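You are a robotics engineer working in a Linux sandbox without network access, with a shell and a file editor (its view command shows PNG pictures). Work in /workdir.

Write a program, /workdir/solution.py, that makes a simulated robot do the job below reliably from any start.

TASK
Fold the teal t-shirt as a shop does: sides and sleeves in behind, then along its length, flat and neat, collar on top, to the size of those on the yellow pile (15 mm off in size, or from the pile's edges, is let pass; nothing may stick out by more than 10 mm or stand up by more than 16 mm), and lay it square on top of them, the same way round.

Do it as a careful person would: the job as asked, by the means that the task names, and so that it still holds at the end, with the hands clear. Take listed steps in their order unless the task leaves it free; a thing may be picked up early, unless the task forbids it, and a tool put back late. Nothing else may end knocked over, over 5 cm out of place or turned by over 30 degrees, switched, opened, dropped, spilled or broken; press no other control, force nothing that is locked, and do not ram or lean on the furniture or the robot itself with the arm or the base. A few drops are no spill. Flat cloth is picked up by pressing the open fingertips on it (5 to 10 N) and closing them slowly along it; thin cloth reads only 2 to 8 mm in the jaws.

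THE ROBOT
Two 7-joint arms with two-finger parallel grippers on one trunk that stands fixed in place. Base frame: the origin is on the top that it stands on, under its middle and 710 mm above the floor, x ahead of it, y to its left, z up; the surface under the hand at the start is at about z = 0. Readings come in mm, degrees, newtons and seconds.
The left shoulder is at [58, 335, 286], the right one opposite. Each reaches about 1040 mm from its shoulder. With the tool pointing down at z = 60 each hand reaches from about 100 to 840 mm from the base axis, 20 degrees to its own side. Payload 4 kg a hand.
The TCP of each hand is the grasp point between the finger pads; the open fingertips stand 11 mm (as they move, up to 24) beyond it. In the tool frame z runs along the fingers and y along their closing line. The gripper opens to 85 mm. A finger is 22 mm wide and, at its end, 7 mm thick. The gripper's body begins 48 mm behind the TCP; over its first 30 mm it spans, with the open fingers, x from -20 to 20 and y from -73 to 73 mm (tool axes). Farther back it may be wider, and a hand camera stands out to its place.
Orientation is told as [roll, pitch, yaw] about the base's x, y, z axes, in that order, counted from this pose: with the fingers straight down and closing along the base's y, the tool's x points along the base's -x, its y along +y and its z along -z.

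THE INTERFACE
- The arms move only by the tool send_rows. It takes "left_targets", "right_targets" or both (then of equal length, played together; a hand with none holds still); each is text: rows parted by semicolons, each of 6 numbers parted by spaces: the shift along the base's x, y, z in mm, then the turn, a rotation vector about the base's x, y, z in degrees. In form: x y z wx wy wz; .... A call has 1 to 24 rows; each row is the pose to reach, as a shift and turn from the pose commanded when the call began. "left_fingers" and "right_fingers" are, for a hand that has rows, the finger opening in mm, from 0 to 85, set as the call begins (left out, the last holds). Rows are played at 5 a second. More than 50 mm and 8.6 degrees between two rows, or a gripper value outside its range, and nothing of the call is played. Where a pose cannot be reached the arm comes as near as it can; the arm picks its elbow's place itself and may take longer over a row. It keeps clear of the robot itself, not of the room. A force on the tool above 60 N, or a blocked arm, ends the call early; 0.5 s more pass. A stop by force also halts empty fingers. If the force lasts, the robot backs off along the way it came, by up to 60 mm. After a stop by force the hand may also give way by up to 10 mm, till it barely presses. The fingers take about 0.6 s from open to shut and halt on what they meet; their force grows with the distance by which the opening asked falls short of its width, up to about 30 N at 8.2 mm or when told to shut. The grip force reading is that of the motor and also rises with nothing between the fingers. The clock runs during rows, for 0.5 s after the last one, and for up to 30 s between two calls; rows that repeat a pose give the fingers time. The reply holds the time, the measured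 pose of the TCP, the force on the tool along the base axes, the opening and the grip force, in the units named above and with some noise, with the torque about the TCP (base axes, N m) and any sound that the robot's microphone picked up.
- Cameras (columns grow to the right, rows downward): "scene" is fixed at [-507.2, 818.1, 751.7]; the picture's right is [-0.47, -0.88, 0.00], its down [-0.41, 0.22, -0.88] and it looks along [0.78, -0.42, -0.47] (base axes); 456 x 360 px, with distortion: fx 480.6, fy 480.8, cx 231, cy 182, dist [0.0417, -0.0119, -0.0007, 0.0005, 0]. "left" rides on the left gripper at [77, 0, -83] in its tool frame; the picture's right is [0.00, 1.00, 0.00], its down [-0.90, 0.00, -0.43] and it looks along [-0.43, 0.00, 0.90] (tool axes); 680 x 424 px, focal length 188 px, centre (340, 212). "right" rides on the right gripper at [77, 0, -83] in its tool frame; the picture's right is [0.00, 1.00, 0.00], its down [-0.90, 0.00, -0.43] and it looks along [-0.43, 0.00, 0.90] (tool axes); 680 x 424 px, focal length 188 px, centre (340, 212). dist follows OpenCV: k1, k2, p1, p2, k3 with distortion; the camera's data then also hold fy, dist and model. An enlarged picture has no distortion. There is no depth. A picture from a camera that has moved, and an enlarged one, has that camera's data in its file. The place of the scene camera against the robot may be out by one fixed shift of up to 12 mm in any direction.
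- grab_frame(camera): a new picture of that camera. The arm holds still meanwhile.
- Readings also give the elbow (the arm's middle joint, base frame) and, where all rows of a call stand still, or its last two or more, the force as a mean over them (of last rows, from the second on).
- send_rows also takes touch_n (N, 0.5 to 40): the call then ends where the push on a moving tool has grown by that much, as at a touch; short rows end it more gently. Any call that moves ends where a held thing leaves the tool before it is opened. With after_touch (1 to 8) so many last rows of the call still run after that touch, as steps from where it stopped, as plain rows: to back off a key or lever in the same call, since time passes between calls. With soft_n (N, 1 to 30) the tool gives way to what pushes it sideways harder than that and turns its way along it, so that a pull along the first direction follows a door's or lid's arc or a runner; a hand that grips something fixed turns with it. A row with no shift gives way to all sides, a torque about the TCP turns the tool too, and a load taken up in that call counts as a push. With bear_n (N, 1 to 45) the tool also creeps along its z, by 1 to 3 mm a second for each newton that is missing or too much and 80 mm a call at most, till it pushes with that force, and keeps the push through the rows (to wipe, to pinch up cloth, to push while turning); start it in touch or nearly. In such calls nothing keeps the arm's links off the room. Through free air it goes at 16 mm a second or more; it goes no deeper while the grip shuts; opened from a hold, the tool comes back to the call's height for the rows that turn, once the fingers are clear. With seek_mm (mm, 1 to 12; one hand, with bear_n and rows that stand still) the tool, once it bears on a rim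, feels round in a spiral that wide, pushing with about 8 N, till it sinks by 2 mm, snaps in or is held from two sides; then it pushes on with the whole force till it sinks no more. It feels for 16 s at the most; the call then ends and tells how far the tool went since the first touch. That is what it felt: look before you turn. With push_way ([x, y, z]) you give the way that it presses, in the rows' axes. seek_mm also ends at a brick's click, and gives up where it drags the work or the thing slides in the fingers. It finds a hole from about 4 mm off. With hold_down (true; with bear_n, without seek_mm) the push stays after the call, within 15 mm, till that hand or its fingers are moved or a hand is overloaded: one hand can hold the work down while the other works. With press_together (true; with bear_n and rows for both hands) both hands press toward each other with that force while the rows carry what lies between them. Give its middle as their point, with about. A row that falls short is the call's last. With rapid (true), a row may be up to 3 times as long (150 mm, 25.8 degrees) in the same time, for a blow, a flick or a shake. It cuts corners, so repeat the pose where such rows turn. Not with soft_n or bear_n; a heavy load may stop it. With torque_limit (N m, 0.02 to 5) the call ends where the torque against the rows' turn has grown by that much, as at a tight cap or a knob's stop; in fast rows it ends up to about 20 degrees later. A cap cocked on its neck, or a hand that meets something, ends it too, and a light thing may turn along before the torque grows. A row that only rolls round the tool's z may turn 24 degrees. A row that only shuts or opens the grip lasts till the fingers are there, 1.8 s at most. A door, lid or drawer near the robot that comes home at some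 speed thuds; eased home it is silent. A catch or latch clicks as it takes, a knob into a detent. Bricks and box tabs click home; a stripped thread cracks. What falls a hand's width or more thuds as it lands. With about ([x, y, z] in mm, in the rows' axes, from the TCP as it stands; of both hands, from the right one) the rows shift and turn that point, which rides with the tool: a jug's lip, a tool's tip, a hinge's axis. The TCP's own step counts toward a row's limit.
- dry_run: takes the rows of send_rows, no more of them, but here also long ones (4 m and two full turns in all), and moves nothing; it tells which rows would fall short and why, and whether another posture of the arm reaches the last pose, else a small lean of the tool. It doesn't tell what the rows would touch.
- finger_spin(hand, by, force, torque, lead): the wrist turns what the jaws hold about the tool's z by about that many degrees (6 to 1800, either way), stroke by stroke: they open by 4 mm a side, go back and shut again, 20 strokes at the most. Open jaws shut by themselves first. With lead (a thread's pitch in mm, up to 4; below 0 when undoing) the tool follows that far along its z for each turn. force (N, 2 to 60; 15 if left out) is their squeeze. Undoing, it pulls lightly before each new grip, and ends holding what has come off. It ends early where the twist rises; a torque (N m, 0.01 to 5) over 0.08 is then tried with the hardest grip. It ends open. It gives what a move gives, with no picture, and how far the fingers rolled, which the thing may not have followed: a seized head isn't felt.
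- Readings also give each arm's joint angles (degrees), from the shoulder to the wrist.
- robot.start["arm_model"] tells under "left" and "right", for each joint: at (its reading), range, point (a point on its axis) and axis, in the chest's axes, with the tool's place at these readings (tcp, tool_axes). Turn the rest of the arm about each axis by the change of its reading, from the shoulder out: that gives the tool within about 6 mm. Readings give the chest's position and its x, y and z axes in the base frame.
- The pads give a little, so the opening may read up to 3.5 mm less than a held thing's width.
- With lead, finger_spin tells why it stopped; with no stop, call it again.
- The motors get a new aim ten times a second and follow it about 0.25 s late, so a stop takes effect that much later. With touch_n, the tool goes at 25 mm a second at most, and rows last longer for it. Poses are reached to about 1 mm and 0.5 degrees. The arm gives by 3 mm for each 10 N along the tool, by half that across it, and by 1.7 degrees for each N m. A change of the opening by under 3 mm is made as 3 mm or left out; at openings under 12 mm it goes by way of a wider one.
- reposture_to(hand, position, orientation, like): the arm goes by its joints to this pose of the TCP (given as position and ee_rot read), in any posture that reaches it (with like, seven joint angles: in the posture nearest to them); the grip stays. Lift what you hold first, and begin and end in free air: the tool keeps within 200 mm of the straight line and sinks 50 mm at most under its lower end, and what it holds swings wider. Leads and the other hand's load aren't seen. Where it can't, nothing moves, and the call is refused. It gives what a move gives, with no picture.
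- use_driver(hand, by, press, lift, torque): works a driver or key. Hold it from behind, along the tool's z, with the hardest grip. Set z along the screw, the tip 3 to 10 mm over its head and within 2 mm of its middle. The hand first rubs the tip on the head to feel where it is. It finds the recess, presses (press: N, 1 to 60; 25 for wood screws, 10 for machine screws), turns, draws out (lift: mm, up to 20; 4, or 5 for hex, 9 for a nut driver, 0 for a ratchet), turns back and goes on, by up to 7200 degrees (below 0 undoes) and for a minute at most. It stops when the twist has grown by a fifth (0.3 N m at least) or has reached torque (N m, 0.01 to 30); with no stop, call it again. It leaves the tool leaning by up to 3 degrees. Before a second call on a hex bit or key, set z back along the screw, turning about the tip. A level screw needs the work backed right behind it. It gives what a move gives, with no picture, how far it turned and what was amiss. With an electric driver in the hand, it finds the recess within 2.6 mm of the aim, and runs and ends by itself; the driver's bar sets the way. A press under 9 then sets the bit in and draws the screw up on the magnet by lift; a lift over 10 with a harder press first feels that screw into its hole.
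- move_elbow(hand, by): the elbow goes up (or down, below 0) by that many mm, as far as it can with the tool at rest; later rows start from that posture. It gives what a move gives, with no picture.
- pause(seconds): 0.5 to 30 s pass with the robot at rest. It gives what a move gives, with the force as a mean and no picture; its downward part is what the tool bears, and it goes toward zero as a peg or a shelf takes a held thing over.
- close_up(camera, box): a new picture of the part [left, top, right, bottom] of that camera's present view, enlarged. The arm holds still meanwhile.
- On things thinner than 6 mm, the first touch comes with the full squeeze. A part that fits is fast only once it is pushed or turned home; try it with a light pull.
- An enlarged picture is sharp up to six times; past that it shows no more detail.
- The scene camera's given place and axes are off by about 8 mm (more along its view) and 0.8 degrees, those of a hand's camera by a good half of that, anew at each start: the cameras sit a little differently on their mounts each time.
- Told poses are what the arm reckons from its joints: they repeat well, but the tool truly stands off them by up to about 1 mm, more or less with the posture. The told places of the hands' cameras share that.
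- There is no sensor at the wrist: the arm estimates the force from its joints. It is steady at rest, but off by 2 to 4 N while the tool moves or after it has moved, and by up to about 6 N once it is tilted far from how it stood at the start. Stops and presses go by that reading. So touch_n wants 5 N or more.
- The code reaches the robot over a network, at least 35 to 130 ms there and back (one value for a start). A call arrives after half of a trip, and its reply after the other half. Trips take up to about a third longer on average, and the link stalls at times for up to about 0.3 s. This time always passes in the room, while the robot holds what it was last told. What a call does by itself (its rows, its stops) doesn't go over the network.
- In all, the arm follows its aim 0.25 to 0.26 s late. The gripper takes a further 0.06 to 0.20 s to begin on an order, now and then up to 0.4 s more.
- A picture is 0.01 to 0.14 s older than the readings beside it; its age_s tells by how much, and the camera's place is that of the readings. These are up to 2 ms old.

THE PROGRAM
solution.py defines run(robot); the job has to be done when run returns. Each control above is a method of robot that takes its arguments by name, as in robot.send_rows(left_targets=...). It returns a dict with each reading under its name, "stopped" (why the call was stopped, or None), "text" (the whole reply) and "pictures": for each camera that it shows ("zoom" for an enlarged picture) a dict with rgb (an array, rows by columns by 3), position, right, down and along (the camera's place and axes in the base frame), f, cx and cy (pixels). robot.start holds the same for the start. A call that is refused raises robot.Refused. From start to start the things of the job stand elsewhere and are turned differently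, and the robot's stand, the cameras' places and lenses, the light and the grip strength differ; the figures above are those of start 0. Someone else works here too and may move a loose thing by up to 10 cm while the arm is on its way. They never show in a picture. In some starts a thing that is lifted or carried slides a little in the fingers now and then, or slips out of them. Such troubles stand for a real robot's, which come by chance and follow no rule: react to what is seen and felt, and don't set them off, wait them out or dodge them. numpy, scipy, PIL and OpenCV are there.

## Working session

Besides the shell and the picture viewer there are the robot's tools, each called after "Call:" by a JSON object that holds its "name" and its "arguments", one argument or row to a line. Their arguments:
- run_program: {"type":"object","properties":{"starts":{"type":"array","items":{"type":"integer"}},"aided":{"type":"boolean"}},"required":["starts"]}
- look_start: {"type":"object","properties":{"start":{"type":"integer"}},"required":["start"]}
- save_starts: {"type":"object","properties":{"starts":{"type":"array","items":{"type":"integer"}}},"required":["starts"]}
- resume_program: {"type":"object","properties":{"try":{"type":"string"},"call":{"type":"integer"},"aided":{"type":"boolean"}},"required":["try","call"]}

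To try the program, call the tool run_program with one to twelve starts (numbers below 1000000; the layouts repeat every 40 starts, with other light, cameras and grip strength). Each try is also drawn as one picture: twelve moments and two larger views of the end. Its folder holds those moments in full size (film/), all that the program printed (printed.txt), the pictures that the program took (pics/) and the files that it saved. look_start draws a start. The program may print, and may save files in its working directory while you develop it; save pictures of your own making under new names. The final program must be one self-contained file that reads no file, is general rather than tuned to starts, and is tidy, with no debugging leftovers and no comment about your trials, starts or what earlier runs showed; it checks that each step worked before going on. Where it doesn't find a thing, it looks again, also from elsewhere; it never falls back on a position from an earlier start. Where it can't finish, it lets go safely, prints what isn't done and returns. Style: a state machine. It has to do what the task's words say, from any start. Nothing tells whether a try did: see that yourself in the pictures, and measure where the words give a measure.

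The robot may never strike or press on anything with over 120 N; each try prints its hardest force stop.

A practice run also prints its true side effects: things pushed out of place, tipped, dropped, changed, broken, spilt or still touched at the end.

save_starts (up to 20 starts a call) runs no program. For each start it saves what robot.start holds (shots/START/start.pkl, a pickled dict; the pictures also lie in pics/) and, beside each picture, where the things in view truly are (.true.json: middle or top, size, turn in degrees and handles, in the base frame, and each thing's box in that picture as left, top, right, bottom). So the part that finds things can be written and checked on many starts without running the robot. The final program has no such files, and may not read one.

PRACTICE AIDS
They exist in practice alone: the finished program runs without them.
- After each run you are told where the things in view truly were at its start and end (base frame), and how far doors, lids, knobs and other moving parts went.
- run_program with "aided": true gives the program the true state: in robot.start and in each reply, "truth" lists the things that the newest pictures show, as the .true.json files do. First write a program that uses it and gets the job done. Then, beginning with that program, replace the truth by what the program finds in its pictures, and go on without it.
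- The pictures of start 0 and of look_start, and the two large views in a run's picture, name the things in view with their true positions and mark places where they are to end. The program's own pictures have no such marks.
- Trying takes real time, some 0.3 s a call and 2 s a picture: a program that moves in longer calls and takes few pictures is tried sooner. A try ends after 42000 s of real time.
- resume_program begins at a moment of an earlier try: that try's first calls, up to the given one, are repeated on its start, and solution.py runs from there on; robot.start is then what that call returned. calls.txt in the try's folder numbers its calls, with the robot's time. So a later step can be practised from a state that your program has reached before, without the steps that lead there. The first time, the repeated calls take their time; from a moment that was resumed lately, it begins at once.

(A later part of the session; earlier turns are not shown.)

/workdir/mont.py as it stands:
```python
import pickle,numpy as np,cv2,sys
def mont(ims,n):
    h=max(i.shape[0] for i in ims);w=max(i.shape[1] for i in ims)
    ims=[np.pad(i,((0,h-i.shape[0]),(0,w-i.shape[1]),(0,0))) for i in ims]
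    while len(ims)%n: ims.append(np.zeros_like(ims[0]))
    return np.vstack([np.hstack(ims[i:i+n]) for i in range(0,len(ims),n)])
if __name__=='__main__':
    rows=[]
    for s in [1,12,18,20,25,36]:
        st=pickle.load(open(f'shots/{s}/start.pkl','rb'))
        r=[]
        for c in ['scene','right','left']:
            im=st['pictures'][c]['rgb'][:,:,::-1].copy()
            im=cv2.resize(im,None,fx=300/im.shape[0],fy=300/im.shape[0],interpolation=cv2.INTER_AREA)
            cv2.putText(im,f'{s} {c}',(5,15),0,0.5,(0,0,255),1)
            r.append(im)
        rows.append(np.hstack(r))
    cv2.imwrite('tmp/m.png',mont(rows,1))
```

View /workdir/tmp/m.png

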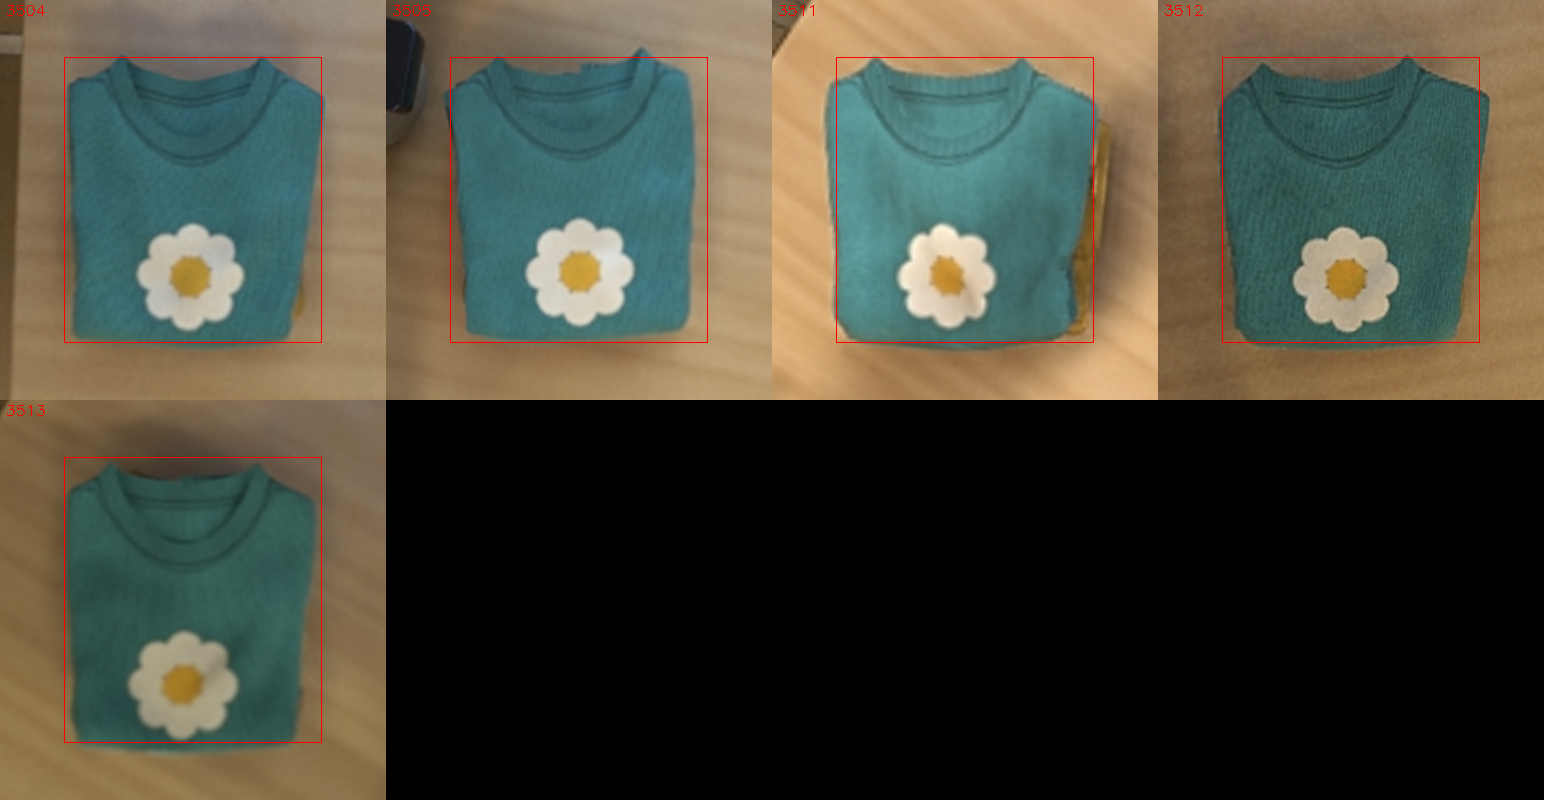

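```bash
cd /workdir; for n in 3506 3507 3508 3509 3510 3514 3515; do d=runs/061_start$n; echo $n "printed: [$(tail -c 300 $d/printed.txt | tr '\n' ' ')]" $(ls $d/pics | grep png | tail -3 | tr '\n' ' ') $(stat -c %y $d/printed.txt $d/pics $d | cut -c12-19 | tr '\n' ' '); done; for n in 3504 3505 3511 3512 3513; do echo $n $(stat -c %y runs/061_start$n | cut -c12-19) $(ls runs/061_start$n/pics | grep png | sed -n '13,18p' | tr '\n' ' '); done; for d in runs/*start2221 runs/*start2284; do echo $d $(ls $d | tr '\n' ' '); tail -4 $d/log.txt 2>/dev/null | cut -c1-120; done; python -c "
import cv2,glob
from mont import mont
cv2.imwrite('tmp/m.png',mont([cv2.resize(cv2.imread(sorted(glob.glob('runs/061_start%d/pics/*.png'%n))[-1]),None,fx=.6,fy=.6) for n in (3506,3507,3508,3509,3510,3514,3515)],4))"
```

```text
3506 printed: [] 059_left.png 065_left.png 066_right.png 23:07:29 23:27:55 23:07:29
3507 printed: [] 059_right.png 065_left.png 066_right.png 23:07:30 23:35:25 23:07:31
3508 printed: [] 058_left.png 064_left.png 065_right.png 23:07:01 23:39:03 23:07:01
3509 printed: [] 058_right.png 063_left.png 064_right.png 23:07:00 23:32:36 23:07:00
3510 printed: [] 056_left.png 061_left.png 062_right.png 23:07:30 23:38:02 23:07:30
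3514 printed: [] 059_right.png 064_left.png 065_right.png 23:07:29 23:33:30 23:07:29
3515 printed: [] 054_right.png 060_left.png 062_right.png 23:07:01 23:33:31 23:07:01
3504 00:07:15 056_left.png 059_left.png 060_right.png 068_left.png 074_left.png 075_right.png
3505 00:05:32 057_right.png 062_left.png 063_right.png 071_left.png 072_right.png 115_right.png
3511 00:10:56 058_right.png 062_left.png 063_right.png 071_right.png 077_left.png 078_right.png
3512 00:14:22 055_right.png 060_left.png 061_right.png 069_left.png 070_right.png 112_right.png
3513 00:10:54 059_left.png 062_left.png 063_right.png 070_left.png 075_left.png 076_right.png
runs/045_start2221
runs/046_start2284
runs/047_start2284 calls.txt film.png printed.txt solution.py
```

View /workdir/tmp/m.png

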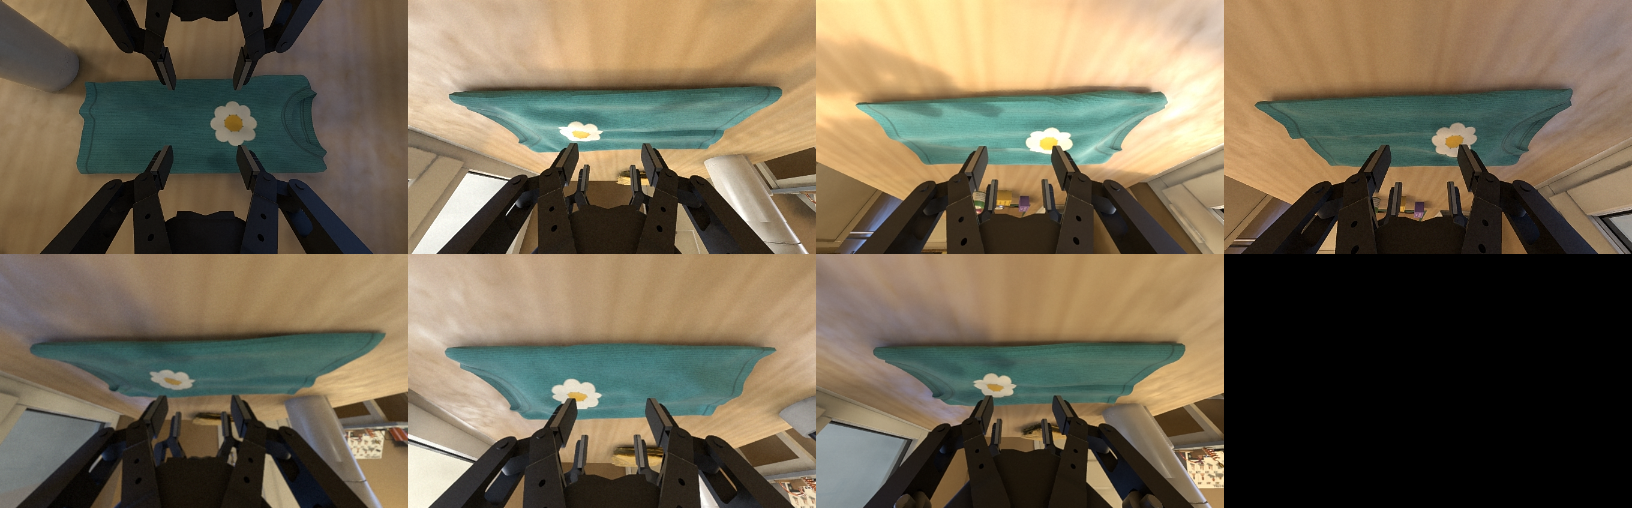

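Call:
{"name": "save_starts", "arguments": {
  "starts": [3475]
}}

```text
shots/3475: start.pkl, pics/000_scene.true.json, pics/000_right.true.json, pics/000_left.true.json
```

```bash
cd /workdir; cmp solution.py tmp/solution_061.py && echo clean
```

```text
clean
```

Call:
{"name": "run_program", "arguments": {
  "starts": [3546,3547,3548,3549,3550]
}}

```text
start 3546: the program ran to its end; ended at 276 s after 135 calls; force stops 0; side effects: none; picture: runs/063_start3546/film.png
truly, at the start (base frame, mm): teal t-shirt middle [350.0, 248.0, 2.0], its own corners (two of the hem, then the upper outer ends) [[132.0, 379.0, 2.0], [160.0, 80.0, 3.0], [472.0, 28.0, 3.0], [429.0, 487.0, 3.0]], the middle of its top edge [529.0, 265.0, 2.0], 100% lying open; yellow shampoo bar box middle [330.0, -93.0, 15.0], turned -93.0 degrees; green curl butter jar middle [240.0, -100.0, 21.0], turned -97.0 degrees; purple scalp oil box middle [410.0, -160.0, 17.0], turned -88.0 degrees; folded yellow t-shirt middle [154.0, 593.0, 30.0], turned -104.0 degrees; silver edge balm tin middle [310.0, -185.0, 14.0], turned -81.0 degrees; folded yellow t-shirt middle [146.0, 599.0, 10.0], turned -107.0 degrees; pink hair mask jar middle [220.0, -185.0, 21.0], turned -86.0 degrees
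truly, at the end (base frame, mm): teal t-shirt middle [144.0, 593.0, 51.0], its own corners (two of the hem, then the upper outer ends) [[241.0, 590.0, 51.0], [223.0, 542.0, 48.0], [210.0, 612.0, 51.0], [166.0, 539.0, 60.0]], the middle of its top edge [238.0, 582.0, 53.0], 28% lying open; folded yellow t-shirt middle [154.0, 594.0, 30.0], turned -104.0 degrees; folded yellow t-shirt middle [146.0, 599.0, 10.0], turned -107.0 degrees
truly, parts that move: brown carton left bottom flap turns from 90 (shut) to 0 (open) degrees: 0 at the start, 0 to 0 on the way, 0 at the end; brown carton left wall turns from 90 (shut) to 0 (open) degrees: 2 at the start, 2 to 2 on the way, 2 at the end; brown carton front bottom flap turns from 90 (shut) to 0 (open) degrees: 0 at the start, 0 to 0 on the way, 0 at the end
The teal shirt lies folded on the yellow pile, within 7 mm of its outline.

start 3547: the program ran to its end; ended at 252 s after 95 calls; force stops 0; side effects: none; picture: runs/063_start3547/film.png
truly, at the start (base frame, mm): teal t-shirt middle [395.0, 132.0, 2.0], its own corners (two of the hem, then the upper outer ends) [[195.0, 289.0, 2.0], [185.0, -12.0, 2.0], [488.0, -102.0, 3.0], [503.0, 358.0, 3.0]], the middle of its top edge [575.0, 126.0, 2.0], 100% lying open; folded yellow t-shirt middle [291.0, 528.0, 30.0], turned -97.0 degrees; yellow shampoo bar box middle [330.0, -193.0, 15.0], turned -93.0 degrees; folded yellow t-shirt middle [285.0, 533.0, 10.0], turned -99.0 degrees; green curl butter jar middle [240.0, -200.0, 21.0], turned -97.0 degrees; purple scalp oil box middle [410.0, -260.0, 17.0], turned -88.0 degrees; silver edge balm tin middle [310.0, -285.0, 14.0], turned -81.0 degrees; pink hair mask jar middle [220.0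, -285.0, 21.0], turned -86.0 degrees
truly, at the end (base frame, mm): teal t-shirt middle [283.0, 530.0, 52.0], its own corners (two of the hem, then the upper outer ends) [[388.0, 553.0, 55.0], [376.0, 506.0, 56.0], [331.0, 533.0, 48.0], [299.0, 470.0, 56.0]], the middle of its top edge [375.0, 517.0, 59.0], 26% lying open; folded yellow t-shirt middle [291.0, 528.0, 30.0], turned -97.0 degrees; folded yellow t-shirt middle [285.0, 533.0, 10.0], turned -99.0 degrees
truly, parts that move: window handle turns from 0 (shut) to 90 (open) degrees: 0 at the start, 0 to 0 on the way, 0 at the end
The teal shirt lies folded on the yellow pile, within 11 mm of its outline.

start 3548: the program ran to its end; ended at 201 s after 92 calls; force stops 0; side effects: none; picture: runs/063_start3548/film.png
truly, at the start (base frame, mm): teal t-shirt middle [523.0, 62.0, 2.0], its own corners (two of the hem, then the upper outer ends) [[393.0, -157.0, 2.0], [693.0, -127.0, 3.0], [742.0, 185.0, 3.0], [284.0, 139.0, 3.0]], the middle of its top edge [505.0, 241.0, 2.0], 100% lying open; folded yellow t-shirt middle [198.0, -56.0, 30.0], turned -7.0 degrees; folded yellow t-shirt middle [193.0, -63.0, 10.0], turned -10.0 degrees
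truly, at the end (base frame, mm): teal t-shirt middle [196.0, -62.0, 53.0], its own corners (two of the hem, then the upper outer ends) [[167.0, 39.0, 54.0], [238.0, 35.0, 51.0], [155.0, -11.0, 51.0], [250.0, -50.0, 57.0]], the middle of its top edge [205.0, 29.0, 49.0], 26% lying open; folded yellow t-shirt middle [198.0, -56.0, 30.0], turned -7.0 degrees; folded yellow t-shirt middle [193.0, -63.0, 10.0], turned -10.0 degrees
The teal shirt lies folded on the yellow pile, within 8 mm of its outline.

start 3549: the program ran to its end; ended at 199 s after 92 calls; force stops 0; side effects: none; picture: runs/063_start3549/film.png
truly, at the start (base frame, mm): teal t-shirt middle [499.0, 87.0, 2.0], its own corners (two of the hem, then the upper outer ends) [[385.0, -141.0, 2.0], [682.0, -90.0, 2.0], [709.0, 225.0, 3.0], [255.0, 147.0, 3.0]], the middle of its top edge [469.0, 264.0, 2.0], 100% lying open; folded yellow t-shirt middle [180.0, -74.0, 30.0], turned -20.0 degrees; folded yellow t-shirt middle [174.0, -82.0, 10.0], turned -23.0 degrees
truly, at the end (base frame, mm): teal t-shirt middle [177.0, -81.0, 53.0], its own corners (two of the hem, then the upper outer ends) [[191.0, 15.0, 56.0], [217.0, 4.0, 55.0], [170.0, -13.0, 54.0], [207.0, -48.0, 58.0]], the middle of its top edge [203.0, 8.0, 65.0], 26% lying open; folded yellow t-shirt middle [180.0, -74.0, 30.0], turned -20.0 degrees; folded yellow t-shirt middle [174.0, -82.0, 10.0], turned -23.0 degrees
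The teal shirt lies folded on the yellow pile, within 6 mm of its outline.

start 3550: the program ran to its end; ended at 222 s after 90 calls; force stops 0; side effects: none; picture: runs/063_start3550/film.png
truly, at the start (base frame, mm): teal t-shirt middle [373.0, 203.0, 2.0], its own corners (two of the hem, then the upper outer ends) [[153.0, 331.0, 2.0], [185.0, 32.0, 2.0], [498.0, -15.0, 3.0], [448.0, 443.0, 3.0]], the middle of its top edge [552.0, 223.0, 2.0], 100% lying open; yellow shampoo bar box middle [280.0, -143.0, 15.0], turned -93.0 degrees; folded yellow t-shirt middle [288.0, 599.0, 30.0], turned -100.0 degrees; window handle middle [749.0, 306.0, 367.0], turned to 0.0 degrees (shut 0.0, open 90.0); folded yellow t-shirt middle [281.0, 605.0, 10.0], turned -102.0 degrees; purple scalp oil box middle [360.0, -210.0, 17.0], turned -88.0 degrees; green curl butter jar middle [190.0, -150.0, 21.0], turned -97.0 degrees; silver edge balm tin middle [260.0, -235.0, 14.0], turned -81.0 degrees; pink hair mask jar middle [170.0, -235.0, 21.0], turned -86.0 degrees
truly, at the end (base frame, mm): teal t-shirt middle [283.0, 603.0, 52.0], its own corners (two of the hem, then the upper outer ends) [[384.0, 611.0, 56.0], [378.0, 578.0, 54.0], [327.0, 591.0, 46.0], [297.0, 548.0, 57.0]], the middle of its top edge [374.0, 592.0, 58.0], 26% lying open; folded yellow t-shirt middle [288.0, 599.0, 30.0], turned -100.0 degrees; folded yellow t-shirt middle [281.0, 605.0, 10.0], turned -102.0 degrees
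truly, parts that move: window handle turns from 0 (shut) to 90 (open) degrees: 0 at the start, 0 to 0 on the way, 0 at the end
The teal shirt lies folded on the yellow pile, within 9 mm of its outline.
```

```bash
cd /workdir; cmp solution.py tmp/solution_061.py && cmp solution.py runs/063_start3550/solution.py && echo clean; sed -i 's/^ENDS={/ENDS={3546:(154,594,-104),/' fin.py; python fin.py '063*' | head -5 | cut -c1-120
```

```text
clean
3546 views 2 crease +5 collar +1 right +3 left +1 | dlen +5 dwid +4 drift [ 1. -1.] widths [158. 165. 177. 183. 179.] | 
3547 views 2 crease -0 collar +0 right -10 left -1 | dlen +0 dwid -11 drift [5. 5.] widths [156. 161. 167. 168. 168.] | 
3548 views 2 crease +1 collar +4 right -5 left -3 | dlen +5 dwid -8 drift [0. 1.] widths [155. 162. 169. 170. 172.] | il
3549 views 2 crease +2 collar -2 right +1 left -6 | dlen +0 dwid -5 drift [ 2. -4.] widths [146. 153. 165. 174. 169.] | 
3550 views 2 crease -3 collar +2 right -5 left -4 | dlen -1 dwid -9 drift [2. 1.] widths [159. 161. 166. 170. 170.] | il
```

View /workdir/tmp/m.png

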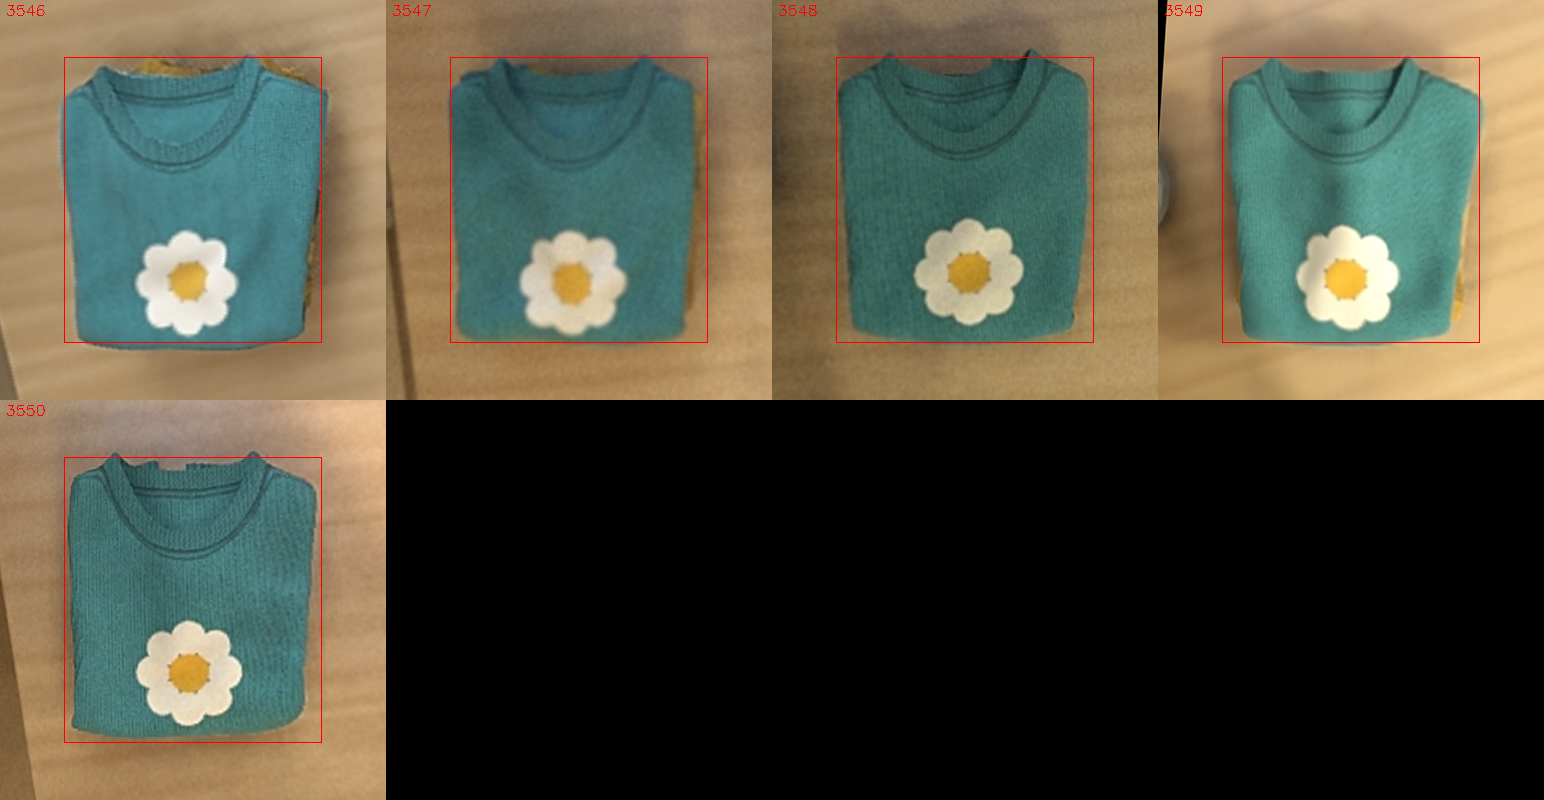

